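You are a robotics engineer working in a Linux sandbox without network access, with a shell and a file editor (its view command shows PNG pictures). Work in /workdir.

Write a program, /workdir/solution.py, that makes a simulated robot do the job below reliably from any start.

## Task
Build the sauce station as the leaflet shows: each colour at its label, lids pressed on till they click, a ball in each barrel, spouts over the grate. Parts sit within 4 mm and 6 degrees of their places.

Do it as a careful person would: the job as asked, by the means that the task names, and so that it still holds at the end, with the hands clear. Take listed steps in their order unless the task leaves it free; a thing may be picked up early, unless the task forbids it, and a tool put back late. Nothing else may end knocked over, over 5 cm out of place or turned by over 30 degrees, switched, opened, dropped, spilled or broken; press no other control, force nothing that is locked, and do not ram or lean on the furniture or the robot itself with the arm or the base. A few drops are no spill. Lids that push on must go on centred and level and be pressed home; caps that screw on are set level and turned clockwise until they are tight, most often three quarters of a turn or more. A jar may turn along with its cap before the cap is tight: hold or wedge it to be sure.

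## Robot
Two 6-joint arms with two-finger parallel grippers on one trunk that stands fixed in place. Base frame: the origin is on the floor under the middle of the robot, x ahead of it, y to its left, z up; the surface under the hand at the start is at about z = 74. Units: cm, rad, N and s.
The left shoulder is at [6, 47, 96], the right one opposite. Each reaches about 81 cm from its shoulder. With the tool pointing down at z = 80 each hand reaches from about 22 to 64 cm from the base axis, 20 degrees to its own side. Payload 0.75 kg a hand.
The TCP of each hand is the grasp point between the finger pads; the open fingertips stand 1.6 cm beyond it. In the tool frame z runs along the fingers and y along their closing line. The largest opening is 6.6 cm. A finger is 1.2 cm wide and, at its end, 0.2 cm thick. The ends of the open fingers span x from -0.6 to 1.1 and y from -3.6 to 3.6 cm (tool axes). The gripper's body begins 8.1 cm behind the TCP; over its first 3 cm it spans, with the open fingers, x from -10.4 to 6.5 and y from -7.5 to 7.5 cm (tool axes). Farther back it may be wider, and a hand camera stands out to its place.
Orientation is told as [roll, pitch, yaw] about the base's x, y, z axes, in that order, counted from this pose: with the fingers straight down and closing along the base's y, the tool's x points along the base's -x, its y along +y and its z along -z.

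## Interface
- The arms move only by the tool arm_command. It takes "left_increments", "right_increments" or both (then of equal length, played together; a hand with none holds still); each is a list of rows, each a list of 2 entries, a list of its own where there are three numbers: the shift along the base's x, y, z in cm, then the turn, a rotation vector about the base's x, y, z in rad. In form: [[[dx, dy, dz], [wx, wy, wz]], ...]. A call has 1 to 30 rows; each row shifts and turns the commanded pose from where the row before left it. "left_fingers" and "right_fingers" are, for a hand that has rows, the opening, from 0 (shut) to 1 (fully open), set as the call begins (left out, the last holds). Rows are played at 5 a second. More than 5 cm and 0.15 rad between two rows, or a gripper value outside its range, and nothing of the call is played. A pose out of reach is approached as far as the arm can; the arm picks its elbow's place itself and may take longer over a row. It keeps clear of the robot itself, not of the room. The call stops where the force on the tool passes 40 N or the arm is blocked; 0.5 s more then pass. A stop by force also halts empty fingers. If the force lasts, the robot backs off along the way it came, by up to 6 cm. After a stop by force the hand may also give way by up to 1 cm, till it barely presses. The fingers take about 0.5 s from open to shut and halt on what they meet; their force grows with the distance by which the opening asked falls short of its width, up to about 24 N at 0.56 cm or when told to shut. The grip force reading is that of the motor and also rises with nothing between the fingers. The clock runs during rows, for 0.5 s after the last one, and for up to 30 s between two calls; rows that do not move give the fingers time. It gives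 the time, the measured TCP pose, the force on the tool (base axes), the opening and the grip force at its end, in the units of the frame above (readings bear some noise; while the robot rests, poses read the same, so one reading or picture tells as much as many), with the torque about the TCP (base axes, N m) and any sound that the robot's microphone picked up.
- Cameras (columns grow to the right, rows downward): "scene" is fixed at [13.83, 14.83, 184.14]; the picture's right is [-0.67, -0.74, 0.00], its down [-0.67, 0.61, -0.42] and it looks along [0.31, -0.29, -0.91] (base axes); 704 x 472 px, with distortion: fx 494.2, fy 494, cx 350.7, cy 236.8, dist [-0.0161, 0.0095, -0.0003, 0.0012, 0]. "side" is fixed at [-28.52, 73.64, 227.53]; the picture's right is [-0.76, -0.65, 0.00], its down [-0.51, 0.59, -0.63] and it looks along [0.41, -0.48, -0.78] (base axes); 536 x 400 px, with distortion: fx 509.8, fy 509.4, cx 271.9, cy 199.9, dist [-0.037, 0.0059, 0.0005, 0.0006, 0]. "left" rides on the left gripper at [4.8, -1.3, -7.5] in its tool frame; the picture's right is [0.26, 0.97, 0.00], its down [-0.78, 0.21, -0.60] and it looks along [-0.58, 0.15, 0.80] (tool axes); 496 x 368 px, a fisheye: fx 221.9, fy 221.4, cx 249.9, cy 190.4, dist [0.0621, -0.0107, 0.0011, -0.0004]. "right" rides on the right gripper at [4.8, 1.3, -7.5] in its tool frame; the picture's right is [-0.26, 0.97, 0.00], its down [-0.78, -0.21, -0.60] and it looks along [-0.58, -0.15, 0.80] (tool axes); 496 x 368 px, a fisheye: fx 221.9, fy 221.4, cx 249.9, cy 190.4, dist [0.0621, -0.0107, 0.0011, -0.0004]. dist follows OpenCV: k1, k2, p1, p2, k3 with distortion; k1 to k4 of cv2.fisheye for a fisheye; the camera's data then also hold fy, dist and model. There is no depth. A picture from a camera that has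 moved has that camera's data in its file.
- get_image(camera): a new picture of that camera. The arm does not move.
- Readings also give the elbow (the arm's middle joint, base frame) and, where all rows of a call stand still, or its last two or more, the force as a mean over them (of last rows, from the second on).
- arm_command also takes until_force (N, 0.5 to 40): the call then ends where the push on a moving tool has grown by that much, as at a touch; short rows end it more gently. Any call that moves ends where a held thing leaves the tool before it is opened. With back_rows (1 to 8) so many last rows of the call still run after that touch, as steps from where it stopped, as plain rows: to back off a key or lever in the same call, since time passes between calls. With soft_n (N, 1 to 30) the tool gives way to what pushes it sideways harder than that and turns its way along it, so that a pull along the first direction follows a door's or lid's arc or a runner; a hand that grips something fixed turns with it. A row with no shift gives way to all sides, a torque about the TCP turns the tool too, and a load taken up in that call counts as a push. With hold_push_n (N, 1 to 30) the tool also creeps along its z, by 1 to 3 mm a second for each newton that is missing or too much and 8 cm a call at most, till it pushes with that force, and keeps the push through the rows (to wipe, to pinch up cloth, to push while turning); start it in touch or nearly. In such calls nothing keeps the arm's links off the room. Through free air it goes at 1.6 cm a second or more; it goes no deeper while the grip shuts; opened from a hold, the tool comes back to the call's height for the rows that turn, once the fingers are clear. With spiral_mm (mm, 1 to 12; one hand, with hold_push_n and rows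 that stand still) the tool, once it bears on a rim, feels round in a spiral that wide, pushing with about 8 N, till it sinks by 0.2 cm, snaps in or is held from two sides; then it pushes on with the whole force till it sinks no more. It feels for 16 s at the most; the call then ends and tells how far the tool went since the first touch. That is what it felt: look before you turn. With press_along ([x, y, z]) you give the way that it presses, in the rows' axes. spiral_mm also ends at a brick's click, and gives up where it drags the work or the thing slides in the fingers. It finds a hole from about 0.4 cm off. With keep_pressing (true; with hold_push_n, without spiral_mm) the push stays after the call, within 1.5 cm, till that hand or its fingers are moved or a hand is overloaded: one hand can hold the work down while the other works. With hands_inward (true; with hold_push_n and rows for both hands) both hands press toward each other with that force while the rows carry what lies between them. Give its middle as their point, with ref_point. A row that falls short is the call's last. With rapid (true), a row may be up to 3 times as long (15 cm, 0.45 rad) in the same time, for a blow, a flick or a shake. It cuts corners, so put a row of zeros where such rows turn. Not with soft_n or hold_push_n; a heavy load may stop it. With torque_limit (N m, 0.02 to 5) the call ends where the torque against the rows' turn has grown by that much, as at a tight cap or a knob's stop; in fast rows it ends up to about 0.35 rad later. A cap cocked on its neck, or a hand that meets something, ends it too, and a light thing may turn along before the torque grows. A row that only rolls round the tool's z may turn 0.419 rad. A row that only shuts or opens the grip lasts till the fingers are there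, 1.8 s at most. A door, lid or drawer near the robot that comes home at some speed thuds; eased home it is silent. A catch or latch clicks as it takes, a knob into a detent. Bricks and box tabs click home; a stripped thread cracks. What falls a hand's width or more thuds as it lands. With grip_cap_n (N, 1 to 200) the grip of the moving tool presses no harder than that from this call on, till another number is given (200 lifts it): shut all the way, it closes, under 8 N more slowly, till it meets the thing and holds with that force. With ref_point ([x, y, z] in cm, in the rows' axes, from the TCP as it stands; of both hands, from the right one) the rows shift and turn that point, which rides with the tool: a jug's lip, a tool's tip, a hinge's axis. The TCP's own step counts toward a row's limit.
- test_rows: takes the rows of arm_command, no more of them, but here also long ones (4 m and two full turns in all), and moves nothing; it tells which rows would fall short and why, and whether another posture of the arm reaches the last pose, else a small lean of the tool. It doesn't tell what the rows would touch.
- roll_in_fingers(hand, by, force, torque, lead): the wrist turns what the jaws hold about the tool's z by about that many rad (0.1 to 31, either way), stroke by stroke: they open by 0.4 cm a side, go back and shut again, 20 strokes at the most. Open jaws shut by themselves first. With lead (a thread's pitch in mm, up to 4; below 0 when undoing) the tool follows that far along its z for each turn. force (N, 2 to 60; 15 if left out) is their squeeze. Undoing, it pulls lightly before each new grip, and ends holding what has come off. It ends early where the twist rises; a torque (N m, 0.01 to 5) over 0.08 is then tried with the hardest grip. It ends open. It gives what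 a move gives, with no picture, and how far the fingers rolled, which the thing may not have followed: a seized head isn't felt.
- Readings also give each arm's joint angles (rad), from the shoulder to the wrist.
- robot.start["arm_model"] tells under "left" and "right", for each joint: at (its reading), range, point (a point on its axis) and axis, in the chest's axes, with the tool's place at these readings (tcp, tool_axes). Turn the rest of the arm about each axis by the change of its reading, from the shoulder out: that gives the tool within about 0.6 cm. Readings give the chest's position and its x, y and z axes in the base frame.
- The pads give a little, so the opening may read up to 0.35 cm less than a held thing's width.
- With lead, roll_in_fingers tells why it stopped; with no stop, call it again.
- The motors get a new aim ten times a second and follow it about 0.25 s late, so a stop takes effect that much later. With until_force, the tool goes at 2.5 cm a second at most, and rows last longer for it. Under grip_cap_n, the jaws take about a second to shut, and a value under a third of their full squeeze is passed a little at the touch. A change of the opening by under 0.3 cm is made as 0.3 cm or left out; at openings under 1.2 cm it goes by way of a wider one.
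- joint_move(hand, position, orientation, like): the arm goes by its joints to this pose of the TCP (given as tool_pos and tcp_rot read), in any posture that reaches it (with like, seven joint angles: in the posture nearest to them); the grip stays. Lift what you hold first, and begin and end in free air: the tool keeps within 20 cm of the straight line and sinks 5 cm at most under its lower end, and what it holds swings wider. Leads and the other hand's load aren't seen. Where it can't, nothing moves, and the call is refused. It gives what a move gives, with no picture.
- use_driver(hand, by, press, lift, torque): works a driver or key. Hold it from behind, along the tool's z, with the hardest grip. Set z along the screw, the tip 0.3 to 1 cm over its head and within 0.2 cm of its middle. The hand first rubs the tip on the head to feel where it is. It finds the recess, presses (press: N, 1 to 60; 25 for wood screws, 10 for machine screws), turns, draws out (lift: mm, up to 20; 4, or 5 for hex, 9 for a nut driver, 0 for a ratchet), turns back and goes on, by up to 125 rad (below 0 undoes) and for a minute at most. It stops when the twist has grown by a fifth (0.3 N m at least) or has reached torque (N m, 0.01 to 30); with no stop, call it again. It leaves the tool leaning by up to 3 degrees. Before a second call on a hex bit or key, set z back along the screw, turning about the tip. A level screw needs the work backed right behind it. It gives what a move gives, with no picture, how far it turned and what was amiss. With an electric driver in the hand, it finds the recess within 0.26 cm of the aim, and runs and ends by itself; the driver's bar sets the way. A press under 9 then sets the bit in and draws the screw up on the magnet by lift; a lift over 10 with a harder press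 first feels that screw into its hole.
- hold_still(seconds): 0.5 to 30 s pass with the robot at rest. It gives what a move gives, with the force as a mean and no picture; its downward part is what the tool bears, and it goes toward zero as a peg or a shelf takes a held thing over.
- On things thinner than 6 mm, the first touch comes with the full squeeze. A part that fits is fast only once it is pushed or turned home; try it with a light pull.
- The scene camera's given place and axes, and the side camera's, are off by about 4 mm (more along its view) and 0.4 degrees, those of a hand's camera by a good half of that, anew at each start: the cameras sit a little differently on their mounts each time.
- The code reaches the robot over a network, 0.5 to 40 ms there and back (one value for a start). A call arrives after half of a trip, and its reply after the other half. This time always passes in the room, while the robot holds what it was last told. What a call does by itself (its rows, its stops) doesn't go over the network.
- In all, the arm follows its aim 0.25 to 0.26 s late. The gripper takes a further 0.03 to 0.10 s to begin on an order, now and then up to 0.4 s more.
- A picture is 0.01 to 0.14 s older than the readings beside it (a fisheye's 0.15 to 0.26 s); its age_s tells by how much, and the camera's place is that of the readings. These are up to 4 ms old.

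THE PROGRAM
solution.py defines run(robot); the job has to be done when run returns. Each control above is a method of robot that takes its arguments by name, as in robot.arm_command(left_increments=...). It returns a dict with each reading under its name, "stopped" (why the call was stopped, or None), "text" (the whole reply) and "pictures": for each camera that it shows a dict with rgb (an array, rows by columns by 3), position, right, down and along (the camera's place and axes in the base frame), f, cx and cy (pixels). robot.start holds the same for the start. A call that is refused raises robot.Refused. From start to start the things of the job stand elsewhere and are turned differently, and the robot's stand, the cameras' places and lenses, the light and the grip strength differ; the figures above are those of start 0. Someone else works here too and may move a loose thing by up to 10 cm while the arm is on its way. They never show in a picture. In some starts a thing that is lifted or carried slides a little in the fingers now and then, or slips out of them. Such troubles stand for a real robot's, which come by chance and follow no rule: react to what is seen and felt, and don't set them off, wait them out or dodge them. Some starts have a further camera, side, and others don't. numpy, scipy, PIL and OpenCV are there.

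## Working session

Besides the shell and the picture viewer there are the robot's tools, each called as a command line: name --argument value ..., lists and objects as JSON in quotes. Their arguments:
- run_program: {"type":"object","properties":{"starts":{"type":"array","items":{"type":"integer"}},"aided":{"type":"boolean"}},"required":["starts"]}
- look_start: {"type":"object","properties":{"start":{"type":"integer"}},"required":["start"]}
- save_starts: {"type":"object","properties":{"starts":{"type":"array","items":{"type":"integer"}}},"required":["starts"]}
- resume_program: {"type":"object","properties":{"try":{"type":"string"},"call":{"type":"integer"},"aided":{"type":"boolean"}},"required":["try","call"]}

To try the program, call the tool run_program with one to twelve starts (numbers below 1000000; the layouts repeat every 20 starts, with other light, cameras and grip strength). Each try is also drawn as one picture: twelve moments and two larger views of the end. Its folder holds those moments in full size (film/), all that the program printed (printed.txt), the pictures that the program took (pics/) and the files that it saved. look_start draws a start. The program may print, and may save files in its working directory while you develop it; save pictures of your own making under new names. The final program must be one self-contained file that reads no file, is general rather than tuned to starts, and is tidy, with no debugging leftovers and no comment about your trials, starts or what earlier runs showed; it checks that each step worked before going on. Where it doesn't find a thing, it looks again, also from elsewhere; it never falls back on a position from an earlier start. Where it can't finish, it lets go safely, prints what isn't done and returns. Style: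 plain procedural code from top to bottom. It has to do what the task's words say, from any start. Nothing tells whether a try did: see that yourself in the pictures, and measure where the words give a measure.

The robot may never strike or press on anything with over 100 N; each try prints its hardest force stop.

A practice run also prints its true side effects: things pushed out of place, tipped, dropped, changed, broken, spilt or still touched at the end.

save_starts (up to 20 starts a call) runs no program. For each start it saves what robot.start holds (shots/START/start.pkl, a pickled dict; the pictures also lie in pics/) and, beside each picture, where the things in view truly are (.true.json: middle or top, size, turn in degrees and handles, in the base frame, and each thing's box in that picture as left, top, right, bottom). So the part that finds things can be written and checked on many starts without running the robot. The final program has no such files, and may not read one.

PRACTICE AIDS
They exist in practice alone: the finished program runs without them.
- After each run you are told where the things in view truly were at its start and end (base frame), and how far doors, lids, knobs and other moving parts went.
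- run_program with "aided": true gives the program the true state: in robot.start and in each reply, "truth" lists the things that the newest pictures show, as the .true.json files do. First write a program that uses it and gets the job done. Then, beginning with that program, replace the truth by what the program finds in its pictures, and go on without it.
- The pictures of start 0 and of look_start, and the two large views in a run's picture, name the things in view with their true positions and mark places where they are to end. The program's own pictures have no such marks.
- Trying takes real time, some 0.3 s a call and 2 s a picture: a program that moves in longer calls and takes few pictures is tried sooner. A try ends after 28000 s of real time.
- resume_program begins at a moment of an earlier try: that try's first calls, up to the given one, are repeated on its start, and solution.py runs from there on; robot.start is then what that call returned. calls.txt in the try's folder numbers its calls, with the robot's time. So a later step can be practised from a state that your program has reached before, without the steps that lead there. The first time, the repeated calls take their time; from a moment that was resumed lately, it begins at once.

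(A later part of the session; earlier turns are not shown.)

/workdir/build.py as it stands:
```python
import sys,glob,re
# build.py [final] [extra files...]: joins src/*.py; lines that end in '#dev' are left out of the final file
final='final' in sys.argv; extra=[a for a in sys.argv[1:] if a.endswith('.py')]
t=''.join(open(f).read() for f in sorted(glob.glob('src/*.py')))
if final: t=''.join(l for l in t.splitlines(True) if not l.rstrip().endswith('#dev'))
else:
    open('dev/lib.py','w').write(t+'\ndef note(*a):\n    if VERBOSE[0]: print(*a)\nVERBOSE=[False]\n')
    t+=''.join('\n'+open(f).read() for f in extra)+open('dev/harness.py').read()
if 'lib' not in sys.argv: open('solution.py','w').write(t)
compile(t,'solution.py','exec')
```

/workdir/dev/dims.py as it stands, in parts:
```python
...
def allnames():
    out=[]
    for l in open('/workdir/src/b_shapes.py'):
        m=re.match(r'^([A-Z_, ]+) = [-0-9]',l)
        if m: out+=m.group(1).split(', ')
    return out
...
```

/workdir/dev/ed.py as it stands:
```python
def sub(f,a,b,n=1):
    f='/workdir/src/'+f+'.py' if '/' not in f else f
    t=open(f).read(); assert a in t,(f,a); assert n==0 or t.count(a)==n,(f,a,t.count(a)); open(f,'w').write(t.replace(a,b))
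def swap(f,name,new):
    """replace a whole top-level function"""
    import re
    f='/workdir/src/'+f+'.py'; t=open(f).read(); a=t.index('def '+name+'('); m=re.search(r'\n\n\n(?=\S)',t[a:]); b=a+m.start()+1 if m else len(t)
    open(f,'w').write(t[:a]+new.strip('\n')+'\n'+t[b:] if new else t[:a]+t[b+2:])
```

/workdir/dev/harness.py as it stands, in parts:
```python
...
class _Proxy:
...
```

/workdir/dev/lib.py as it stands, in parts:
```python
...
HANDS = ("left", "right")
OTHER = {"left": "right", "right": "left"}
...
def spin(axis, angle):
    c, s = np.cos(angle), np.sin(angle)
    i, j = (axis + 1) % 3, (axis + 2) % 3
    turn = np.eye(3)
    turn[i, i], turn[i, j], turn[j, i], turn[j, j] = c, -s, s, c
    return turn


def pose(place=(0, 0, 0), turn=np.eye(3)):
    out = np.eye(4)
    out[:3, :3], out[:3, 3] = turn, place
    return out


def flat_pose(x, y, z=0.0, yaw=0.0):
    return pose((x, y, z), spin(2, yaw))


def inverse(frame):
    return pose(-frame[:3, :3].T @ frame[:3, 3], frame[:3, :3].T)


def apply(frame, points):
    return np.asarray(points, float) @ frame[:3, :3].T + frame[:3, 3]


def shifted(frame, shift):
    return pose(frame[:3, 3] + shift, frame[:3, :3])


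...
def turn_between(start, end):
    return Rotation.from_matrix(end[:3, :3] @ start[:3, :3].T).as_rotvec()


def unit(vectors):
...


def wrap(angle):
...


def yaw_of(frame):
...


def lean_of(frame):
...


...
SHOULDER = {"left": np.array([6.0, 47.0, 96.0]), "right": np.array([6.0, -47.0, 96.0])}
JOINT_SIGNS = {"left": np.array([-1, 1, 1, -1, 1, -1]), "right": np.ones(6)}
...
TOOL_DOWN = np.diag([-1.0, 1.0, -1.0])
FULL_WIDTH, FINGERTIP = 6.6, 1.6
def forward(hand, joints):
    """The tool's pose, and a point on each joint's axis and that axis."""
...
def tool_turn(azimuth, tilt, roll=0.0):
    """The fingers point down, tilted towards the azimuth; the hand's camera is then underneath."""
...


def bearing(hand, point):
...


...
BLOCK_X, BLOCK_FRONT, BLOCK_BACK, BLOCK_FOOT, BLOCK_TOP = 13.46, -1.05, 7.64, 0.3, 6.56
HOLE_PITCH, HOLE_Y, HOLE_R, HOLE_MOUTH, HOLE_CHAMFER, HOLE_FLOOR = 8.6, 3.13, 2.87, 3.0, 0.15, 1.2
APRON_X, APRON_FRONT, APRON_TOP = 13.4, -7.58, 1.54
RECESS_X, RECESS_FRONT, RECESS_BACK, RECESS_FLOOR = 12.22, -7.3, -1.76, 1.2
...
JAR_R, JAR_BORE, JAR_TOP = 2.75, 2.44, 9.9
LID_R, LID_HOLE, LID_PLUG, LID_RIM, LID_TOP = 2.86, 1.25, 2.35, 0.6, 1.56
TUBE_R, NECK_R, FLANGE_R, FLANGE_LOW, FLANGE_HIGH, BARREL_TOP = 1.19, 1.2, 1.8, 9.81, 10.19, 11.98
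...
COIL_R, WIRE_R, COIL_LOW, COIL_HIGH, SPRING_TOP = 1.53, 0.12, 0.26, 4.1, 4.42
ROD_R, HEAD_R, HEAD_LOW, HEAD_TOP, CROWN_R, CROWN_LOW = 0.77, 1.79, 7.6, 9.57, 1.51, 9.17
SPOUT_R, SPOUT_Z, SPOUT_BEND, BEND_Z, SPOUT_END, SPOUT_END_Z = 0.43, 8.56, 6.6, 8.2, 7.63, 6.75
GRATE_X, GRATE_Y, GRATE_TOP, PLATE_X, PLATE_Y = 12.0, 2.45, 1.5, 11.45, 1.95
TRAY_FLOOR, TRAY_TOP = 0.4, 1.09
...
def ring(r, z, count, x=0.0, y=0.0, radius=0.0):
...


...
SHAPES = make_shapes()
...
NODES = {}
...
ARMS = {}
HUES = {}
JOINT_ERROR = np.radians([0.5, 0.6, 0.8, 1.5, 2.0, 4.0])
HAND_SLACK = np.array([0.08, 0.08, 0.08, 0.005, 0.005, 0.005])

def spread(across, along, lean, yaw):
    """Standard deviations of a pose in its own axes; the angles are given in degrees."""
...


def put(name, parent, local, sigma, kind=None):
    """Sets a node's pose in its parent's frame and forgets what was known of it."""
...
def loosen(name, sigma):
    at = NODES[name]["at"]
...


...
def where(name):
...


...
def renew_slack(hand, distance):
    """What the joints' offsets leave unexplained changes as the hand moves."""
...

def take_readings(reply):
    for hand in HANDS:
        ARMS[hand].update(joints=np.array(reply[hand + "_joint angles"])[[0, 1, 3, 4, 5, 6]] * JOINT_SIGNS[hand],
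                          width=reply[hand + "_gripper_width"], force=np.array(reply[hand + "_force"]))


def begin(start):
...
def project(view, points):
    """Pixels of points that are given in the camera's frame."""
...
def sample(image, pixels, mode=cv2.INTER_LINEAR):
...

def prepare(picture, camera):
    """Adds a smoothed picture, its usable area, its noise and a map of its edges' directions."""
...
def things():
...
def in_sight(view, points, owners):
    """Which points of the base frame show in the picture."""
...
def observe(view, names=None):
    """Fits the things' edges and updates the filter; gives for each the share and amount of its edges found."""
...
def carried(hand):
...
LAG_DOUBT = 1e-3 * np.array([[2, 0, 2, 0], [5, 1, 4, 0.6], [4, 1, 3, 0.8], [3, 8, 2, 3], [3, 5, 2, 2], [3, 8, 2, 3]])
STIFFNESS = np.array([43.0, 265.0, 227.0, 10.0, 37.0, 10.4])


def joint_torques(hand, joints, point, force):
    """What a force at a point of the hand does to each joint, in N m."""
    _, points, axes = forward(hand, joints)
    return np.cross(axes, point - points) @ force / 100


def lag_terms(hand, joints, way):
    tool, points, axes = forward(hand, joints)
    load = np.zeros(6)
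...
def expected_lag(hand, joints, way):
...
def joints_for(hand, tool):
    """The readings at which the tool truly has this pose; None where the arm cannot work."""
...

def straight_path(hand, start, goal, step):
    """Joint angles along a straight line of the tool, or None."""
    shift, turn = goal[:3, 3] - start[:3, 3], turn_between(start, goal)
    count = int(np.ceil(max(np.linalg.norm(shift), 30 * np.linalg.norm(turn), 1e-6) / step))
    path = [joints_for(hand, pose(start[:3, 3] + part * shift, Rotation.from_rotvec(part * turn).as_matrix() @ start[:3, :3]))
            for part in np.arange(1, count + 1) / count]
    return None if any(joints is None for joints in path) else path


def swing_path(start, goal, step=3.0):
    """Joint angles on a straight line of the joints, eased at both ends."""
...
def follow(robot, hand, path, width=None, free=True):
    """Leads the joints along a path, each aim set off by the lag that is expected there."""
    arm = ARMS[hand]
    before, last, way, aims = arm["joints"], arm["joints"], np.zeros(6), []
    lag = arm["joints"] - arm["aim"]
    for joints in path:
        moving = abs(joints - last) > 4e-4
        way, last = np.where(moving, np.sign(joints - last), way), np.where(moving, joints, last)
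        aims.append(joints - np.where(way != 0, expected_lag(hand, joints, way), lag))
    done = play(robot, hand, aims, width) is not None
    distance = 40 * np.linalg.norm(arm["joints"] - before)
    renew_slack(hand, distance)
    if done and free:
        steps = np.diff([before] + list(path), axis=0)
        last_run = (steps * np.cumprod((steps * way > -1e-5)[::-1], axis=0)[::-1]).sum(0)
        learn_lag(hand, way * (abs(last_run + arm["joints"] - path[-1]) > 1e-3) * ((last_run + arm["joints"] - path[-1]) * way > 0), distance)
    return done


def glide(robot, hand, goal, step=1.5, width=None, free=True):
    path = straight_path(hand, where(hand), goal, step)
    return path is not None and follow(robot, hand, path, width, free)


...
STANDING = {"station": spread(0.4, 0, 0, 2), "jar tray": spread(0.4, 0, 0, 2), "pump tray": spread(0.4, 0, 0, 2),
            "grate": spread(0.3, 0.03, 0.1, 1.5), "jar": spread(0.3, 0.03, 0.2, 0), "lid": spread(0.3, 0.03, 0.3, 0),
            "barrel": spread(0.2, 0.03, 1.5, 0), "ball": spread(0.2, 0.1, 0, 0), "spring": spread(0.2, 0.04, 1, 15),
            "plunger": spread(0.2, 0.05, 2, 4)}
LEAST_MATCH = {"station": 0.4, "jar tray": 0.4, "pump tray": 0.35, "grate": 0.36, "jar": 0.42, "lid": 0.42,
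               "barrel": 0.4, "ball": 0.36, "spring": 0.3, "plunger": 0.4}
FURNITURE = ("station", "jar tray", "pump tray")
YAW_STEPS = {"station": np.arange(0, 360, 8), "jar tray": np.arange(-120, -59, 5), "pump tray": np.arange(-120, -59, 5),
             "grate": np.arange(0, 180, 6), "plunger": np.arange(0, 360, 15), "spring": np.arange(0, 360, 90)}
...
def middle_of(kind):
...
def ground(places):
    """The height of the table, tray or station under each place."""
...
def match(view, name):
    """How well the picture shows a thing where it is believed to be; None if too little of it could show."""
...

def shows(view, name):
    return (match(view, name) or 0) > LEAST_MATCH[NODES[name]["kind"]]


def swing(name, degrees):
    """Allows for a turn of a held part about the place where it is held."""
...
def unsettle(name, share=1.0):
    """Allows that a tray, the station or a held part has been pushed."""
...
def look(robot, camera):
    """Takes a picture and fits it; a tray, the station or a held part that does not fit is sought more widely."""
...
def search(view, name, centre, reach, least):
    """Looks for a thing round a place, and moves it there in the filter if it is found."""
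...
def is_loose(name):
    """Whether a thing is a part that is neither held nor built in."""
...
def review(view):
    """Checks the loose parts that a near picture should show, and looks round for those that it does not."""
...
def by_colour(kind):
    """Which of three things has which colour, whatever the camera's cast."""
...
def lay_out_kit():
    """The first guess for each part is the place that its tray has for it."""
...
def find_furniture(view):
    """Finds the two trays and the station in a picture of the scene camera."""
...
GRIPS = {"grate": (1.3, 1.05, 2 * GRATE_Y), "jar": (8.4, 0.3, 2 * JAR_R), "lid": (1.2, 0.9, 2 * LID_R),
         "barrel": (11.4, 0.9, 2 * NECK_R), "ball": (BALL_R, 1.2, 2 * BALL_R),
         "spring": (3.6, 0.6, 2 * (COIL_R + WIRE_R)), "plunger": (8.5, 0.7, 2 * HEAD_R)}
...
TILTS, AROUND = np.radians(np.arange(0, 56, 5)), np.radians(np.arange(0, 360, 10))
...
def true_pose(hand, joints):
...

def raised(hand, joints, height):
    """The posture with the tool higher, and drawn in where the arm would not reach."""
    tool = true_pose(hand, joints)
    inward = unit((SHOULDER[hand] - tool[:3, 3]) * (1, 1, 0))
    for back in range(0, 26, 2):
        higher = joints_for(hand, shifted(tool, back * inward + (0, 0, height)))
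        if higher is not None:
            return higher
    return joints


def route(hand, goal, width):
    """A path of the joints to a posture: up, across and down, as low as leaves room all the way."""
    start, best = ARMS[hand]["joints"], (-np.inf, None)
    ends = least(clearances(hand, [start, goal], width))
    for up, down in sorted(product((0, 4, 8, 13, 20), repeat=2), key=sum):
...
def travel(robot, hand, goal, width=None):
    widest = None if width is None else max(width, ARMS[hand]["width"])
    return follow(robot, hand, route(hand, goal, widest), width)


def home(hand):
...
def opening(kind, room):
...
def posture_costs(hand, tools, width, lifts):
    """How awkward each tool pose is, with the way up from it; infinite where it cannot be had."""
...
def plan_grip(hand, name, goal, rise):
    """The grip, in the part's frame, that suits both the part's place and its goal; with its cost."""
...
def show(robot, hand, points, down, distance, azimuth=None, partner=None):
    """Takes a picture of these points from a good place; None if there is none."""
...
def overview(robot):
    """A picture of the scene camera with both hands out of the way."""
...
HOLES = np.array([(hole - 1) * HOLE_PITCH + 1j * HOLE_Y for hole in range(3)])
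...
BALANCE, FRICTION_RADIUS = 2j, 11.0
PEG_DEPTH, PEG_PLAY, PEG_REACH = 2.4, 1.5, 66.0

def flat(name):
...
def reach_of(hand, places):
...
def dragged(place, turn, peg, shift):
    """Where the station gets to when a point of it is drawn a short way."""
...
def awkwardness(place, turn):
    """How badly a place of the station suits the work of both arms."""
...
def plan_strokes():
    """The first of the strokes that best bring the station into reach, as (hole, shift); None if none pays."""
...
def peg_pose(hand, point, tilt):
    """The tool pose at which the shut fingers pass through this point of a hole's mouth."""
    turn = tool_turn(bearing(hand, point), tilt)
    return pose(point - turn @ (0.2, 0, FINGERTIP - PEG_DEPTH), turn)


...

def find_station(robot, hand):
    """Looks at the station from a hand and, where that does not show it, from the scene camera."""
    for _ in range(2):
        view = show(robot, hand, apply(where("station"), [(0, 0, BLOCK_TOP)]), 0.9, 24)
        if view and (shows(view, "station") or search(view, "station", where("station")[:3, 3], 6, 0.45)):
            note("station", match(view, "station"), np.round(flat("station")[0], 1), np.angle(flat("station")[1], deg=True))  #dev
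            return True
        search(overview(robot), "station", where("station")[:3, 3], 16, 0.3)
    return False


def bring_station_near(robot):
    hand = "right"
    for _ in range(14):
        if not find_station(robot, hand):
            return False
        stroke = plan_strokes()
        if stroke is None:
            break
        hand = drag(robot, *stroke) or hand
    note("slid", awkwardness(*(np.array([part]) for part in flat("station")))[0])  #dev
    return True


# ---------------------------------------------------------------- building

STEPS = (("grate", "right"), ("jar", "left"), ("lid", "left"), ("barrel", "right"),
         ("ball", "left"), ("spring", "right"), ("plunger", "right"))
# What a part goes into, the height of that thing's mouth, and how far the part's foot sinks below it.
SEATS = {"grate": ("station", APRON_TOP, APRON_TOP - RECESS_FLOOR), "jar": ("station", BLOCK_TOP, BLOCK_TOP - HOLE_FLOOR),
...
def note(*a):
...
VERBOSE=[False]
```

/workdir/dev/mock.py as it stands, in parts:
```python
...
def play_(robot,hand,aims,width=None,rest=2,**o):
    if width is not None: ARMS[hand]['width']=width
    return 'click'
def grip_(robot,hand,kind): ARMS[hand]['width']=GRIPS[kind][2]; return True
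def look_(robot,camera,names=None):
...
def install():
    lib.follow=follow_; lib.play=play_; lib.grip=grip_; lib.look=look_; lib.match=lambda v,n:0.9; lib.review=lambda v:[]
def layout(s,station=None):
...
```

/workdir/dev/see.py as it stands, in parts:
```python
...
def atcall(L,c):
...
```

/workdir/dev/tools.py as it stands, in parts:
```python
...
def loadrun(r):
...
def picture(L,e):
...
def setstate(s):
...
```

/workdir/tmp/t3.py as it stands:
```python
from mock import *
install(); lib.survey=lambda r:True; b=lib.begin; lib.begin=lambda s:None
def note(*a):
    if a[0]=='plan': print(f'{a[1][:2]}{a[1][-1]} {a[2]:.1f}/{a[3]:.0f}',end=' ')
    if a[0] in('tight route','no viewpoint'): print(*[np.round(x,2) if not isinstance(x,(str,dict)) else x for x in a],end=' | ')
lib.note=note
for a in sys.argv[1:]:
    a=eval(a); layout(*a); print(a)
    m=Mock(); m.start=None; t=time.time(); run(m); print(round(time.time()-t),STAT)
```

View /workdir/tmp/a.png

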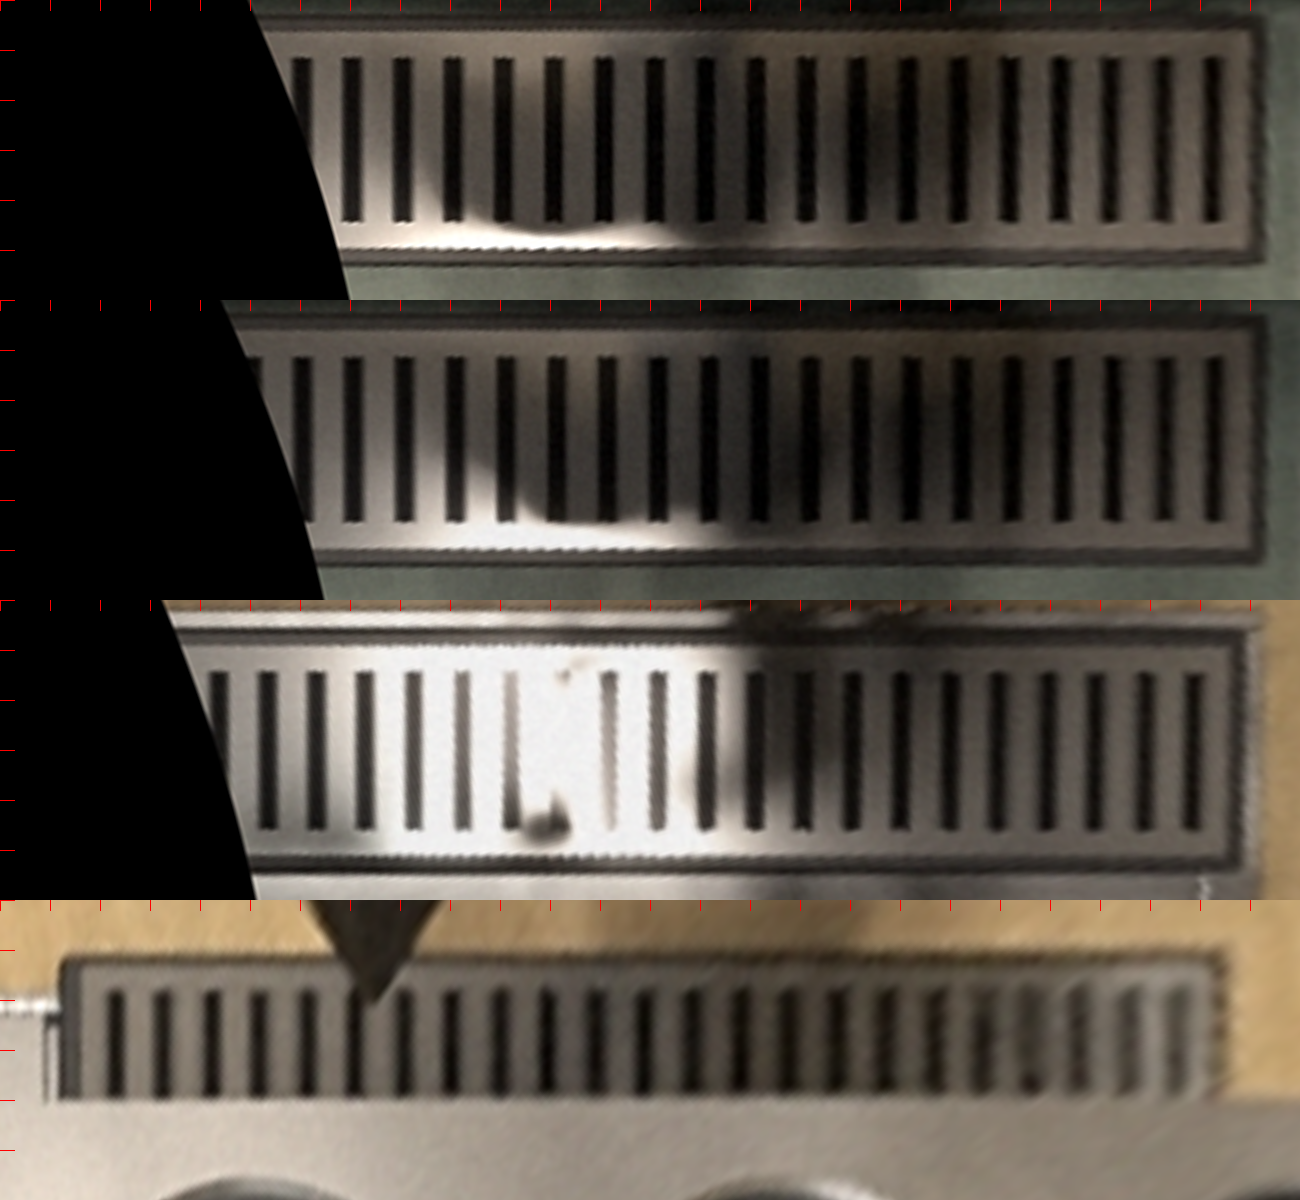

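```bash
cd /workdir && cat > tmp/e1.py <<'E'
from ed import *
sub('b_shapes','GRATE_X, GRATE_Y, GRATE_TOP, PLATE_X, PLATE_Y = 12.0, 2.45, 1.5, 11.45, 1.95','GRATE_X, GRATE_Y, GRATE_TOP, PLATE_X, PLATE_Y = 12.05, 2.45, 1.6, 11.73, 2.15')
sub('c_state','HUES = {}\n','HUES = {}\nHEARD = []\n')
sub('c_state','''def take_readings(reply):
''','''def take_readings(reply):
    HEARD.extend((reply.get("heard") or "").replace(",", " ").split())
''')
sub('e_motion','''STIFFNESS = np.array([43.0, 265.0, 227.0, 10.0, 37.0, 10.4])
''','''STIFFNESS = np.array([43.0, 265.0, 227.0, 10.0, 37.0, 10.4])


class Mishap(Exception):
    """A step did not go as planned."""


def expect(condition, trouble):
    if not condition:
        raise Mishap(trouble)
''')
swap('e_motion','straight_path','''
def posture(hand, tool):
    joints = joints_for(hand, tool)
    expect(joints is not None, "a pose is out of reach")
    return joints


def straight_path(hand, start, goal, step):
    """Joint angles along a straight line of the tool."""
    shift, turn = goal[:3, 3] - start[:3, 3], turn_between(start, goal)
    count = int(np.ceil(max(np.linalg.norm(shift), 30 * np.linalg.norm(turn), 1e-6) / step))
    return [posture(hand, pose(start[:3, 3] + part * shift, Rotation.from_rotvec(part * turn).as_matrix() @ start[:3, :3]))
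            for part in np.arange(1, count + 1) / count]
''')
swap('e_motion','sync','''
def sync(robot, hand):
    """Gives the arm a known aim where it stands, from which later rows are counted."""
    arm = ARMS[hand]
    arm["aim"] = arm["joints"] - expected_lag(hand, arm["joints"], np.zeros(6))
    tool = forward(hand, arm["aim"])[0]
    try:
        take_readings(robot.joint_move(hand=hand, position=tool[:3, 3].tolist(),
                                       orientation=Rotation.from_matrix(tool[:3, :3] @ TOOL_DOWN).as_euler("xyz").tolist(),
                                       like=np.insert(arm["aim"] * JOINT_SIGNS[hand], 2, 0).tolist()))
    except robot.Refused:
        note("sync refused")  #dev
        arm["aim"] = arm["joints"]
    renew_slack(hand, 20)
''')
swap('e_motion','play','''
def play(robot, hand, aims, width=None, rest=2):
    """Sends the joints' aims as rows of the tool."""
    arm, rows = ARMS[hand], []
    last = forward(hand, arm["aim"])[0]
    for aim in aims:
        tool = forward(hand, aim)[0]
        shift, turn = tool[:3, 3] - last[:3, 3], turn_between(last, tool)
        count = 1 + int(max(np.linalg.norm(shift) / 4.9, np.linalg.norm(turn) / 0.145))
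        rows += [[(shift / count).tolist(), (turn / count).tolist()]] * count
        last, arm["aim"] = tool, aim
    rows += [[[0, 0, 0], [0, 0, 0]]] * rest
    fingers = {} if width is None else {hand + "_fingers": float(np.clip(width / FULL_WIDTH, 0, 1))}
    for first in range(0, len(rows), 30):
        reply = robot.arm_command(**{hand + "_increments": rows[first:first + 30]}, **fingers)
        take_readings(reply)
        if reply["stopped"]:
            sync(robot, hand)
            raise Mishap(reply["stopped"])
''')
sub('e_motion','    done = play(robot, hand, aims, width) is not None\n','    play(robot, hand, aims, width)\n')
sub('e_motion','    if done and free:\n','    if free:\n')
sub('e_motion','''> 0), distance)
    return done
''','''> 0), distance)
''')
swap('e_motion','glide','''
def glide(robot, hand, goal, step=1.5, width=None, free=True):
    follow(robot, hand, straight_path(hand, where(hand), goal, step), width, free)
''')
swap('e_motion','settle','''
def settle(robot, hand, goal, point, within, tries):
    """Repeats a short move until a point that rides with the tool is where the goal puts it."""
    for _ in range(tries):
        if np.linalg.norm((apply(goal, point) - apply(where(hand), point)) * (1, 1, 0.5)) < within:
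            break
        glide(robot, hand, goal, 0.6)
''')
swap('g_plan','raised','''
def raised(hand, joints, height):
    """The posture with the tool higher, and drawn in where the arm would not reach."""
    tool = true_pose(hand, joints)
    inward = unit((SHOULDER[hand] - tool[:3, 3]) * (1, 1, 0))
    for back in np.linspace(0, 5, 26) ** 2:
        higher = joints_for(hand, shifted(tool, back * inward + (0, 0, height)))
        if higher is not None:
            return higher
    return joints


def rise(robot, hand, height, width=None):
    follow(robot, hand, [raised(hand, ARMS[hand]["joints"], part) for part in np.linspace(0, height, int(height) + 2)[1:]], width, False)
''')
sub('g_plan','    return follow(robot, hand, route','    follow(robot, hand, route')
sub('f_search','''def shows(view, name):
    return (match(view, name) or 0) > LEAST_MATCH[NODES[name]["kind"]]
''','''def slotted(view):
    """Whether the grate's slots show; its outline alone is much like that of the empty recess."""
    along = np.arange(-11.5, 11.5, 0.1)
    points = apply(where("grate"), np.c_[along, 0 * along, np.full(len(along), GRATE_TOP)])
    seen = in_sight(view, points, np.full(len(points), "grate"))
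    if seen.sum() < 60:
        return False
    grey = sample(view["image"], project(view, apply(inverse(where(view["camera"])), points[seen]))[None])[0].mean(1)
    waves = np.convolve(np.diff(grey) * np.exp(2j * np.pi * along[seen][1:]), np.ones(30) / 30, "valid")
    note("slots", np.median(abs(waves)))  #dev
    return np.median(abs(waves)) > 1.5


def shows(view, name):
    return (match(view, name) or 0) > LEAST_MATCH[NODES[name]["kind"]] and (name != "grate" or slotted(view))
''')
swap('h_slide','drag','''
def pull(robot, hand, start, way, lengths, tilt):
    """Leads the fingers along a line; the soft joints' aims lead by the pull and by what they fell short so far."""
    arm = ARMS[hand]
    extra = joint_torques(hand, arm["joints"], start, 3 * way) / STIFFNESS
    for length in lengths:
        wanted = posture(hand, peg_pose(hand, start + length * way, tilt))
        aim = wanted + extra - expected_lag(hand, wanted, np.sign(wanted - arm["joints"]))
        play(robot, hand, np.linspace(arm["aim"], aim, 5)[1:], rest=1)
        extra += 0.7 * (wanted - arm["joints"]) * (length > PEG_PLAY)
        note("drag", length, where(hand)[:3, 3] - true_pose(hand, wanted)[:3, 3], extra * STIFFNESS, arm["force"])  #dev
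        if abs(extra * STIFFNESS)[:3].max() > 13:
            break
    play(robot, hand, np.linspace(arm["aim"], arm["joints"] - expected_lag(hand, arm["joints"], np.zeros(6)), 5)[1:])


def drag(robot, hand, hole, shift):
    """Puts the shut fingers into a hole of the station and draws it along."""
    mouth = np.array([HOLES[hole].real, HOLES[hole].imag, BLOCK_TOP])
    start, way = apply(where("station"), mouth), np.array([shift.real, shift.imag, 0]) / abs(shift)
    lengths = np.linspace(0, abs(shift) + PEG_PLAY, 3 + int(abs(shift) / 2))
    tilts = [tilt for tilt in TILTS[2:] if all(joints_for(hand, peg_pose(hand, start + length * way + (0, 0, lift), tilt - 0.1)) is not None
                                               for length in lengths[[0, -1]] for lift in (0, 6))]
    expect(tilts, "the station is out of reach")
    travel(robot, OTHER[hand], home(OTHER[hand]), FULL_WIDTH)
    travel(robot, hand, raised(hand, posture(hand, peg_pose(hand, start, tilts[0])), 8), FULL_WIDTH)
    expect(shows(look(robot, hand), "station"), "the station is not where it was")
    start = apply(where("station"), mouth)
    glide(robot, hand, peg_pose(hand, start + (0, 0, 4), tilts[0]), 0.8, 0)
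    glide(robot, hand, peg_pose(hand, start, tilts[0]), 0.8)
    pull(robot, hand, start, way, [*lengths[1:], lengths[-1]], tilts[0])
    moved = apply(where(hand), PEG) - start - PEG_PLAY * way
    glide(robot, hand, shifted(where(hand), (0, 0, 1) - 0.9 * way), 0.7, free=False)
    rise(robot, hand, 8)

    place, turn = flat("station")
    for _ in range(10):
        place, turn = dragged(place, turn, HOLES[hole], complex(*moved[:2]) / 10)
    put("station", "table", flat_pose(place.real, place.imag, 0, np.angle(turn)), spread(0.8, 0, 0, 6))
    note("dragged", hand, hole, np.round(shift, 1), np.degrees(tilts[0]), moved, np.round(place, 1), np.angle(turn, deg=True))  #dev
''')
sub('h_slide','turn @ (0.2, 0, FINGERTIP - PEG_DEPTH), turn)','turn @ PEG, turn)')
sub('h_slide','PEG_DEPTH, PEG_PLAY, PEG_REACH = 2.4, 1.5, 66.0','PEG, PEG_PLAY, PEG_REACH = np.array([0.2, 0, -0.8]), 1.5, 66.0')
swap('h_slide','find_station','''
def find_station(robot, hand):
    """Looks at the station from a hand and, where that does not show it, from the scene camera."""
    for eye in (hand, OTHER[hand], hand):
        view = show(robot, eye, apply(where("station"), [(0, 0, BLOCK_TOP)]), 0.9, 24)
        if view and not shows(view, "station") and search(view, "station", where("station")[:3, 3], 12, 0.42):
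            observe(view)
        if view and shows(view, "station"):
            note("station", match(view, "station"), np.round(flat("station")[0], 1), np.angle(flat("station")[1], deg=True))  #dev
            return
        search(overview(robot), "station", where("station")[:3, 3], 20, 0.3)
    raise Mishap("the station cannot be found")
''')
swap('h_slide','bring_station_near','''
def bring_station_near(robot):
    hand = "right"
    for _ in range(16):
        find_station(robot, hand)
        stroke = plan_strokes()
        if stroke is None:
            break
        place, turn = flat("station")
        hand = min(HANDS, key=lambda hand: reach_of(hand, place + turn * HOLES[stroke[0]] + np.array([0, stroke[1]])).max())
        try:
            drag(robot, hand, *stroke)
        except Mishap as mishap:
            note("MISHAP", mishap)  #dev
            rise(robot, hand, 6)
            unsettle("station")
    note("slid", awkwardness(*(np.array([part]) for part in flat("station")))[0])  #dev
''')
E
./py tmp/e1.py && cat > src/i_job.py <<'E'


# ---------------------------------------------------------------- building

STEPS = (("grate", "right"), ("jar", "left"), ("lid", "left"), ("barrel", "right"),
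         ("ball", "left"), ("spring", "right"), ("plunger", "right"))
# What a part goes into, the height of that thing's mouth, and how far the part's foot sinks below it.
SEATS = {"grate": ("station", APRON_TOP, APRON_TOP - RECESS_FLOOR), "jar": ("station", BLOCK_TOP, BLOCK_TOP - HOLE_FLOOR),
         "lid": ("jar", JAR_TOP, LID_RIM), "barrel": ("lid", LID_TOP, FLANGE_LOW), "ball": ("barrel", BARREL_TOP, -0.25),
         "spring": ("barrel", BARREL_TOP, BARREL_TOP - FLANGE_HIGH),
         "plunger": ("barrel", BARREL_TOP, BARREL_TOP - FLANGE_HIGH - SPRING_TOP + HEAD_LOW)}
GRATE_ROLL, PRESS_WIDTH, PRESS_TIP = 0.28, 3.9, np.array([0.75, 0, FINGERTIP])
BUILT = {}


def seat(kind, hole):
    """The thing that a part goes into, and the middle of its mouth in that thing's frame."""
    base, height, _ = SEATS[kind]
    if base != "station":
        return BUILT[base, hole], np.array([0, 0, height])
    return base, np.array([(hole - 1) * HOLE_PITCH, HOLE_Y if kind == "jar" else (RECESS_FRONT + RECESS_BACK) / 2, height])


def over_seat(kind, hole, gap, turn=0.0):
    """A part's pose with its foot so far above the mouth; the grate is rolled away from the block."""
    base, mouth = seat(kind, hole)
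    frame = flat_pose(*(apply(where(base), mouth) + (0, 0, gap)), yaw_of(where("station")))
    if kind == "grate":
        frame = frame @ pose((0, -GRATE_Y - 0.1, 0.2), spin(0, GRATE_ROLL)) @ pose((0, GRATE_Y, 0))
    return frame @ flat_pose(0, 0, 0, turn)


def hover_gap(kind):
    return 4.2 if kind == "plunger" else 2.0


def offset(name, hole, gap):
    """How far a part's foot is from where it should be at this height over the mouth."""
    return where(name)[:3, 3] - over_seat(NODES[name]["kind"], hole, gap)[:3, 3]


def tool_for(name, frame):
    return frame @ inverse(NODES[name]["pose"])


def holds(hand, name):
    return -0.6 < ARMS[hand]["width"] - GRIPS[NODES[name]["kind"]][2] < 0.4


def let_fall(name):
    """Notes that a part is loose again, probably under where it last was."""
    frame = where(name)
    frame = flat_pose(*frame[:2, 3], ground(frame[None, :3, 3])[0], yaw_of(frame))
    put(name, "table", inverse(where("table")) @ frame, STANDING[NODES[name]["kind"]])


def seek(robot, hand, name):
    """Looks for a loose part from several sides, and over the whole table where that fails."""
    least_match = LEAST_MATCH[NODES[name]["kind"]]
    for eye, down, distance, aside in ((hand, 1.1, 24, 0), (hand, 0.8, 28, 0.7), (OTHER[hand], 0.8, 28, 0), (hand, 0.9, 24, -0.7)) * 2:
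        place = apply(where(name), middle_of(NODES[name]["kind"]))
        view = show(robot, eye, place[None], down, distance, bearing(eye, place) + aside)
        if view:
            review(view)
            if NODES[name]["sure"] or search(view, name, place, 16, least_match + 0.1):
                return
        if eye != hand:
            search(overview(robot), name, where("station")[:3, 3], 45, least_match)
            NODES[name]["sure"] = False
    raise Mishap(f"the {NODES[name]['kind']} cannot be found")


def fetch(robot, hand, name, hole):
    """Takes a part from where it stands and lifts it clear."""
    kind, planned = NODES[name]["kind"], where(name)
    sink, height = SEATS[kind][2], GRIPS[kind][0]
    hold, cost = plan_grip(hand, name, over_seat(kind, hole, -sink), sink + hover_gap(kind))
    note("plan", name, cost, np.degrees(np.pi - lean_of(hold)))  #dev
    expect(np.isfinite(cost), f"the {kind} is out of reach")
    above = SHAPES[kind]["edges"][:, 2].max() - height + 2.2
    travel(robot, hand, raised(hand, posture(hand, planned @ hold), above + 3), FULL_WIDTH)
    for last in (False, True):
        view = look(robot, hand)
        review(view)
        if kind == "grate" and not last and search(view, name, where(name)[:3, 3], 4, LEAST_MATCH[kind]):
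            observe(view)
        note("before", name, match(view, name))  #dev
        NODES[name]["sure"] = shows(view, name)
        expect(NODES[name]["sure"] and np.linalg.norm((where(name) - planned)[:3, 3]) < 2, f"the {kind} is not where it was")
        if kind in ("grate", "plunger"):
            expect(np.linalg.norm(turn_between(planned, where(name))) < 0.2, f"the {kind} has turned")
        goal = pose(where(name)[:3, 3], (where(name) if kind in ("grate", "plunger") else planned)[:3, :3]) @ hold
        if not last:
            glide(robot, hand, shifted(goal, (0, 0, above)), width=opening(kind, 1.2))
    settle(robot, hand, shifted(goal, (0, 0, above)), (0, 0, 0), 0.15, 1)
    glide(robot, hand, goal, 0.9, opening(kind, 0.8))
    settle(robot, hand, goal, (0, 0, 0), 0.1, 3)
    note("at grip", (inverse(goal) @ where(hand))[:3, 3])  #dev
    play(robot, hand, [], 0, rest=6)
    note("grip", kind, ARMS[hand]["width"])  #dev
    NODES[name]["sure"] = False
    expect(holds(hand, name), f"the fingers missed the {kind}")
    held = inverse(where(hand)) @ where(name)
    put(name, hand, shifted(held, (0, -apply(held, (0, 0, height))[1], 0)), spread(0.15, 0.12, 0, 0))
    swing(name, 1.5)
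    rise(robot, hand, 6)
    unsettle("jar tray" if kind in ("jar", "lid", "ball") else "pump tray", 0.2)
    view = look(robot, hand)
    note("lifted", name, match(view, name), ARMS[hand]["width"])  #dev
    expect(holds(hand, name), f"the {kind} slipped out")


def line_up(robot, hand, name, hole, turn):
    """Brings a held part to just over its seat, under the eyes of both hands."""
    kind = NODES[name]["kind"]
    loosen(name, spread(0.08, 0.08, 0, 0))
    swing(name, 2)
    for attempt in range(7):
        views = [look(robot, camera) for camera in HANDS]
        miss, lean = offset(name, hole, 0.5), turn_between(where(name), over_seat(kind, hole, 0, turn))
        note("align", miss, np.degrees(lean), [match(view, name) for view in views], [match(view, "station") for view in views])  #dev
        expect(holds(hand, name), f"the {kind} slipped out")
        expect(any(shows(view, "station") for view in views), "the station is not where it was")
        if kind != "ball" and not any(shows(view, name) for view in views):
            unsettle(name, 2)
        elif attempt and np.hypot(*miss[:2]) < 0.06 + 0.015 * attempt and abs(miss[2]) < 0.45 and np.hypot(*lean[:2]) < 0.035:
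            return
        else:
            if np.hypot(*miss[:2]) > 0.5 and miss[2] > 0.5:
                glide(robot, hand, tool_for(name, over_seat(kind, hole, 0.5 + miss[2], turn)), 0.8)
            settle(robot, hand, tool_for(name, over_seat(kind, hole, 0.5, turn)), NODES[name]["pose"][:3, 3], 0.06, 3)
    raise Mishap(f"the {kind} cannot be lined up")


def lower(robot, hand, name, hole, turn):
    """Lowers a part into its seat in stages, and checks at each that it has not caught."""
    kind = NODES[name]["kind"]
    sink = SEATS[kind][2]
    for depth, step in [(1.2, 0.4), (sink, 0.8)] if sink > 2 else [(sink, 0.3)]:
        beyond = 0.25 if depth == sink and kind != "ball" else 0
        glide(robot, hand, tool_for(name, over_seat(kind, hole, -depth - beyond, turn)), step, free=False)
        loosen(name, spread(0.03, 0.2, 0, 0))
        swing(name, 1.5)
        view = look(robot, OTHER[hand])
        miss = offset(name, hole, -depth)
        note("lowered", depth, miss, np.degrees(lean_of(where(name))), match(view, name))  #dev
        expect(holds(hand, name), f"the {kind} slipped out")
        expect(miss[2] < (0.45 if depth == sink else 0.8) and np.hypot(*miss[:2]) < 0.45, f"the {kind} does not go in")


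def inspect(robot, hand, name, hole):
    """Whether a part is seen in its seat; looks from other sides before it says no."""
    kind = NODES[name]["kind"]
    top = apply(where(name), [(0, 0, SHAPES[kind]["edges"][:, 2].max())])
    for aside in (None, 0.6, -0.6):
        views = [look(robot, eye) if aside is None else show(robot, eye, top, 0.8, 20, bearing(eye, top[0]) + aside) for eye in HANDS]
        base, mouth = seat(kind, hole)
        miss = (inverse(where(base)) @ where(name))[:3, 3] - mouth + (0, 0, SEATS[kind][2])
        note("placed", name, [view and match(view, name) for view in views], miss, np.degrees(lean_of(where(name))),  #dev
             np.degrees(wrap(yaw_of(where(name)) - yaw_of(where("station")))))  #dev
        if any(view and shows(view, name) for view in views):
            return np.hypot(*miss[:2]) < 0.5 and abs(miss[2]) < 0.4
    return False


def place(robot, hand, name, hole):
    """Carries a held part to its seat, lines it up, lowers it, lets go and checks it."""
    kind = NODES[name]["kind"]
    sink, top = SEATS[kind][2], hover_gap(kind)
    turns = [0.0] if kind == "plunger" else [0.0, np.pi] if kind == "grate" else AROUND
    costs = posture_costs(hand, [tool_for(name, over_seat(kind, hole, -sink, turn)) for turn in turns], opening(kind, 0.4), (0, 2.5, sink + top))
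    note("place", name, hole, costs.min())  #dev
    expect(np.isfinite(costs.min()), f"the {kind}'s seat is out of reach")
    turn = turns[costs.argmin()]
    postures = [posture(hand, tool_for(name, over_seat(kind, hole, gap, turn))) for gap in (0.5, top, -sink)]
    sights = apply(over_seat(kind, hole, 0.5), np.r_[ring(GRIPS[kind][2] / 2, 0, 10)[:, :3], ring(0.8, 1.5, 6)[:, :3]])
    show(robot, OTHER[hand], sights, 0.55, 17, None, postures + [raised(hand, postures[2], 6)])
    travel(robot, hand, posture(hand, tool_for(name, over_seat(kind, hole, top, turn))))
    line_up(robot, hand, name, hole, turn)
    HEARD.clear()
    lower(robot, hand, name, hole, turn)
    play(robot, hand, [], opening(kind, 0.4), rest=4)
    base, mouth = seat(kind, hole)
    put(name, base, flat_pose(*(mouth - (0, 0, sink)), yaw_of(inverse(where(base)) @ where(name))),
        spread(0.12, 0.15, 1, 4 * (kind in YAW_STEPS)))
    NODES[name]["lost"] = kind == "ball"
    unsettle("station", 0.1)
    rise(robot, hand, 4)
    rise(robot, hand, 2, FULL_WIDTH)
    if kind != "ball" and not inspect(robot, hand, name, hole):
        let_fall(name)
        raise Mishap(f"the {kind} is not in its seat")
    BUILT[kind, hole] = name


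def press_lid(robot, hand, name):
    """Presses on a lid with both fingertips, harder and harder, until it clicks."""
    arm, top = ARMS[hand], apply(where(name), (0, 0, LID_TOP))
    turns = [tool_turn(bearing(hand, top) + aside, tilt) for aside in (0, -0.3, 0.3) for tilt in TILTS[2:]]
    costs = posture_costs(hand, [pose(top + (0, 0, 0.3) - turn @ PRESS_TIP, turn) for turn in turns], PRESS_WIDTH, (0, 2.5, 4))
    costs += [2 * (np.pi - lean_of(turn)) ** 2 for turn in turns]
    expect(np.isfinite(costs.min()), "the lid is out of reach")
    turn = turns[costs.argmin()]
    travel(robot, hand, posture(hand, pose(top + (0, 0, 2.5) - turn @ PRESS_TIP, turn)), PRESS_WIDTH)
    expect(any([shows(look(robot, camera), name) for camera in HANDS]), "the lid is not where it was")
    top = apply(where(name), (0, 0, LID_TOP))
    settle(robot, hand, pose(top + (0, 0, 0.5) - turn @ PRESS_TIP, turn), PRESS_TIP, 0.12, 3)
    touch = posture(hand, pose(top - turn @ PRESS_TIP, turn))
    torque = joint_torques(hand, touch, top, (0, 0, -1))
    rest = touch - expected_lag(hand, touch, np.sign(torque))
    for force in (4, 10, 16, 22, 27, 32, 36):
        play(robot, hand, np.linspace(arm["aim"], rest + force * torque / STIFFNESS, 5)[1:])
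        slide = apply(where(hand), PRESS_TIP) - top
        note("press", force, slide, arm["force"], HEARD)  #dev
        if "snap" in HEARD or np.linalg.norm(slide) > 1.0:
            break
    play(robot, hand, np.linspace(arm["aim"], rest, 6)[1:])
    unsettle("station", 0.2)
    rise(robot, hand, 4)
    expect("snap" in HEARD, "the lid does not click")


def recover(robot, hand):
    """Takes the hand clear after a mishap, and notes what it has lost."""
    for name in carried(hand):
        if not holds(hand, name):
            let_fall(name)
    if not carried(hand):
        play(robot, hand, [], min(ARMS[hand]["width"] + 1.0, FULL_WIDTH), rest=3)
    over_station = [name for name in carried(hand) if np.linalg.norm((where(name) - where("station"))[:2, 3]) < 14]
    rise(robot, hand, 3 + sum(max(SEATS[NODES[name]["kind"]][2], 0) for name in over_station))
    for name in FURNITURE:
        unsettle(name, 0.3)


def part_for(hand, kind, hole, labels):
    """The part for a seat: the one of the label's colour, or else the handiest."""
    if kind in ("jar", "lid", "plunger"):
        return by_colour(kind)[labels[hole]]
    loose = [name for name in things() if NODES[name]["kind"] == kind and is_loose(name)]
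    return (carried(hand) or sorted(loose, key=lambda name: plan_grip(hand, name, over_seat(kind, hole, 0), 3)[1]))[0]


def assemble(robot, hand, kind, hole, labels):
    """Puts one part into its seat, and starts afresh after a mishap."""
    name, trouble = part_for(hand, kind, hole, labels), None
    for _ in range(7):
        try:
            if trouble:
                recover(robot, hand)
                if "station" in str(trouble):
                    find_station(robot, OTHER[hand])
            if is_loose(name):
                if not NODES[name]["sure"]:
                    seek(robot, hand, name)
                fetch(robot, hand, name, hole)
            if (kind, hole) not in BUILT:
                place(robot, hand, name, hole)
            if kind == "lid" and "snap" not in HEARD:
                press_lid(robot, hand, name)
            return
        except Mishap as mishap:
            note("MISHAP", name, mishap)  #dev
            print("mishap", _Proxy.calls, name, str(mishap)[:90])  #dev
            trouble = mishap
    raise trouble


def survey(robot):
    """Finds the trays, the station and the parts."""
    for hand in HANDS:
        sync(robot, hand)
        follow(robot, hand, swing_path(ARMS[hand]["joints"], home(hand)), FULL_WIDTH)
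    view = prepare(robot.get_image(camera="scene")["pictures"]["scene"], "scene")
    expect(find_furniture(view), "the trays and the station cannot be found")
    observe(view)
    lay_out_kit()
    for hand, tray, middle in (("left", "jar tray", (0, 10, 3)), ("right", "pump tray", (3, 3, 5))):
        target = apply(where(tray), [middle])
        for down, aside in ((1.1, 0), (0.8, 0.5 if hand == "left" else -0.5)):
            review(show(robot, hand, target, down, 32, bearing(hand, target[0]) + aside))
        travel(robot, hand, home(hand))


def read_labels(robot):
    """The colour that each hole's label asks for."""
    for hand, aside in product(("right", "left"), (0, 0.5, -0.5)):
        if all(f"label {hole}" in HUES for hole in range(3)):
            break
        show(robot, hand, apply(where("station"), [(x, BLOCK_FRONT - 0.2, 5) for x in (-9, 0, 9)]), 0.6, 26,
             yaw_of(where("station")) + np.pi / 2 + aside)
    return {int(label[-1]): colour for colour, label in by_colour("label").items()}


def run(robot):
    begin(robot.start)
    BUILT.clear()
    try:
        survey(robot)
        bring_station_near(robot)
        labels = read_labels(robot)
        note(labels)  #dev
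        for kind, hand in STEPS:
            holes = sorted(range(3), key=lambda hole: -np.linalg.norm(over_seat("jar", hole, 0)[:3, 3] - SHOULDER[hand]))
            for hole in [1] if kind == "grate" else holes:
                assemble(robot, hand, kind, hole, labels)
    except Mishap as mishap:
        print("Not done:", mishap)
    for hand in HANDS:
        travel(robot, hand, home(hand), FULL_WIDTH)
E
python build.py && cat > tmp/t1.py <<'E'
from see import *
lib.VERBOSE[0]=True
for r,c in ((38,20),(58,20),(58,30),(58,35),(58,36),(58,48),(58,49),(38,60),(38,61)):
    L=loadrun(r); e=atcall(L,c); setstate(e['state']); v=picture(L,e); observe(v); print(r,c,v['camera'],match(v,'grate'),where('grate')[:3,3],end=' '); print(slotted(v))
E
./py tmp/t1.py
```

```text
38 20 right camera 0.7950841188430786 [ 40.42 -49.99  74.33] slots 11.208012668726305
True
58 20 right camera 0.7458443641662598 [ 39.95 -50.42  74.37] slots 10.121620924637302
True
58 30 right camera 0.8597633242607117 [ 40.13 -50.65  81.84] slots 9.918991602260405
True
58 35 right camera 0.8278439044952393 [ 45.55 -12.34  78.2 ] slots 11.29042374512134
True
58 36 right camera 0.8279361724853516 [ 45.57 -12.34  78.19] slots 11.29347228205295
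True
58 48 right camera 0.8388916254043579 [ 45.9  -11.99  75.45] slots 9.866137323543983
True
58 49 left camera 0.6654435396194458 [ 45.88 -11.98  75.66] slots 8.368837749106756
True
38 60 right camera 0.5580912232398987 [ 46.27 -11.94  75.06] slots 0.10421493676194653
False
38 61 left camera 0.5940618515014648 [ 46.22 -11.88  75.05] slots 0.05670164482628799
False
```

```bash
cd /workdir && cat > tmp/e1.py <<'E'
from ed import *
sub('/workdir/dev/mock.py','''    return 'click'
''','''    if width==0:
        n=min((n for n in things() if is_loose(n)),key=lambda n:np.linalg.norm(apply(where(n),(0,0,GRIPS[NODES[n]['kind']][0]))-where(hand)[:3,3])); ARMS[hand]['width']=GRIPS[NODES[n]['kind']][2]
    if len(aims): HEARD.append('snap')
''')
sub('/workdir/dev/mock.py',"lib.grip=grip_; ","lib.slotted=lambda v:True; lib.search=lambda *a:False; lib._Proxy=type('P',(),{'calls':0}); ")
sub('/workdir/tmp/t3.py',"lib.survey=lambda r:True;","lib.survey=lambda r:look_(r,0); lib.bring_station_near=lambda r:True;")
E
./py tmp/e1.py; time ./py tmp/t3.py "18,None" "5,(46,-3,-85)"
```

```text
(18, None)
gre 10.0/5 tight route right -0.39 [2.16 1.13] {'left': 0.5} | ja2 3.4/35 ja1 3.2/25 ja0 3.1/20 li2 7.2/35 li1 7.0/25 li0 6.9/15 ba0 4.2/35 ba2 3.3/15 ba1 3.0/0 ba2 5.6/35 ba1 5.1/25 ba0 5.1/20 sp0 2.3/30 sp1 2.3/10 sp2 1.7/0 pl2 7.1/30 pl1 4.8/25 pl0 4.1/15 23 {'pics': 219, 'rows': 2395}
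(5, (46, -3, -85))
gre 10.2/5 tight route right -2.31 [4.06 1.63] {'surroundings': 0.4} | ja2 4.3/50 ja1 3.3/35 ja0 3.0/30 li2 7.9/45 li1 6.8/25 li0 6.3/15 ba0 4.2/40 ba1 3.5/25 ba2 3.3/15 ba2 6.3/50 ba1 5.1/30 ba0 3.9/10 sp0 2.2/35 sp1 1.7/20 sp2 1.5/10 pl0 7.5/55 pl1 4.4/35 pl2 3.7/25 24 {'pics': 219, 'rows': 2276}
real	0m47.789s
user	0m46.382s
sys	0m1.460s
```

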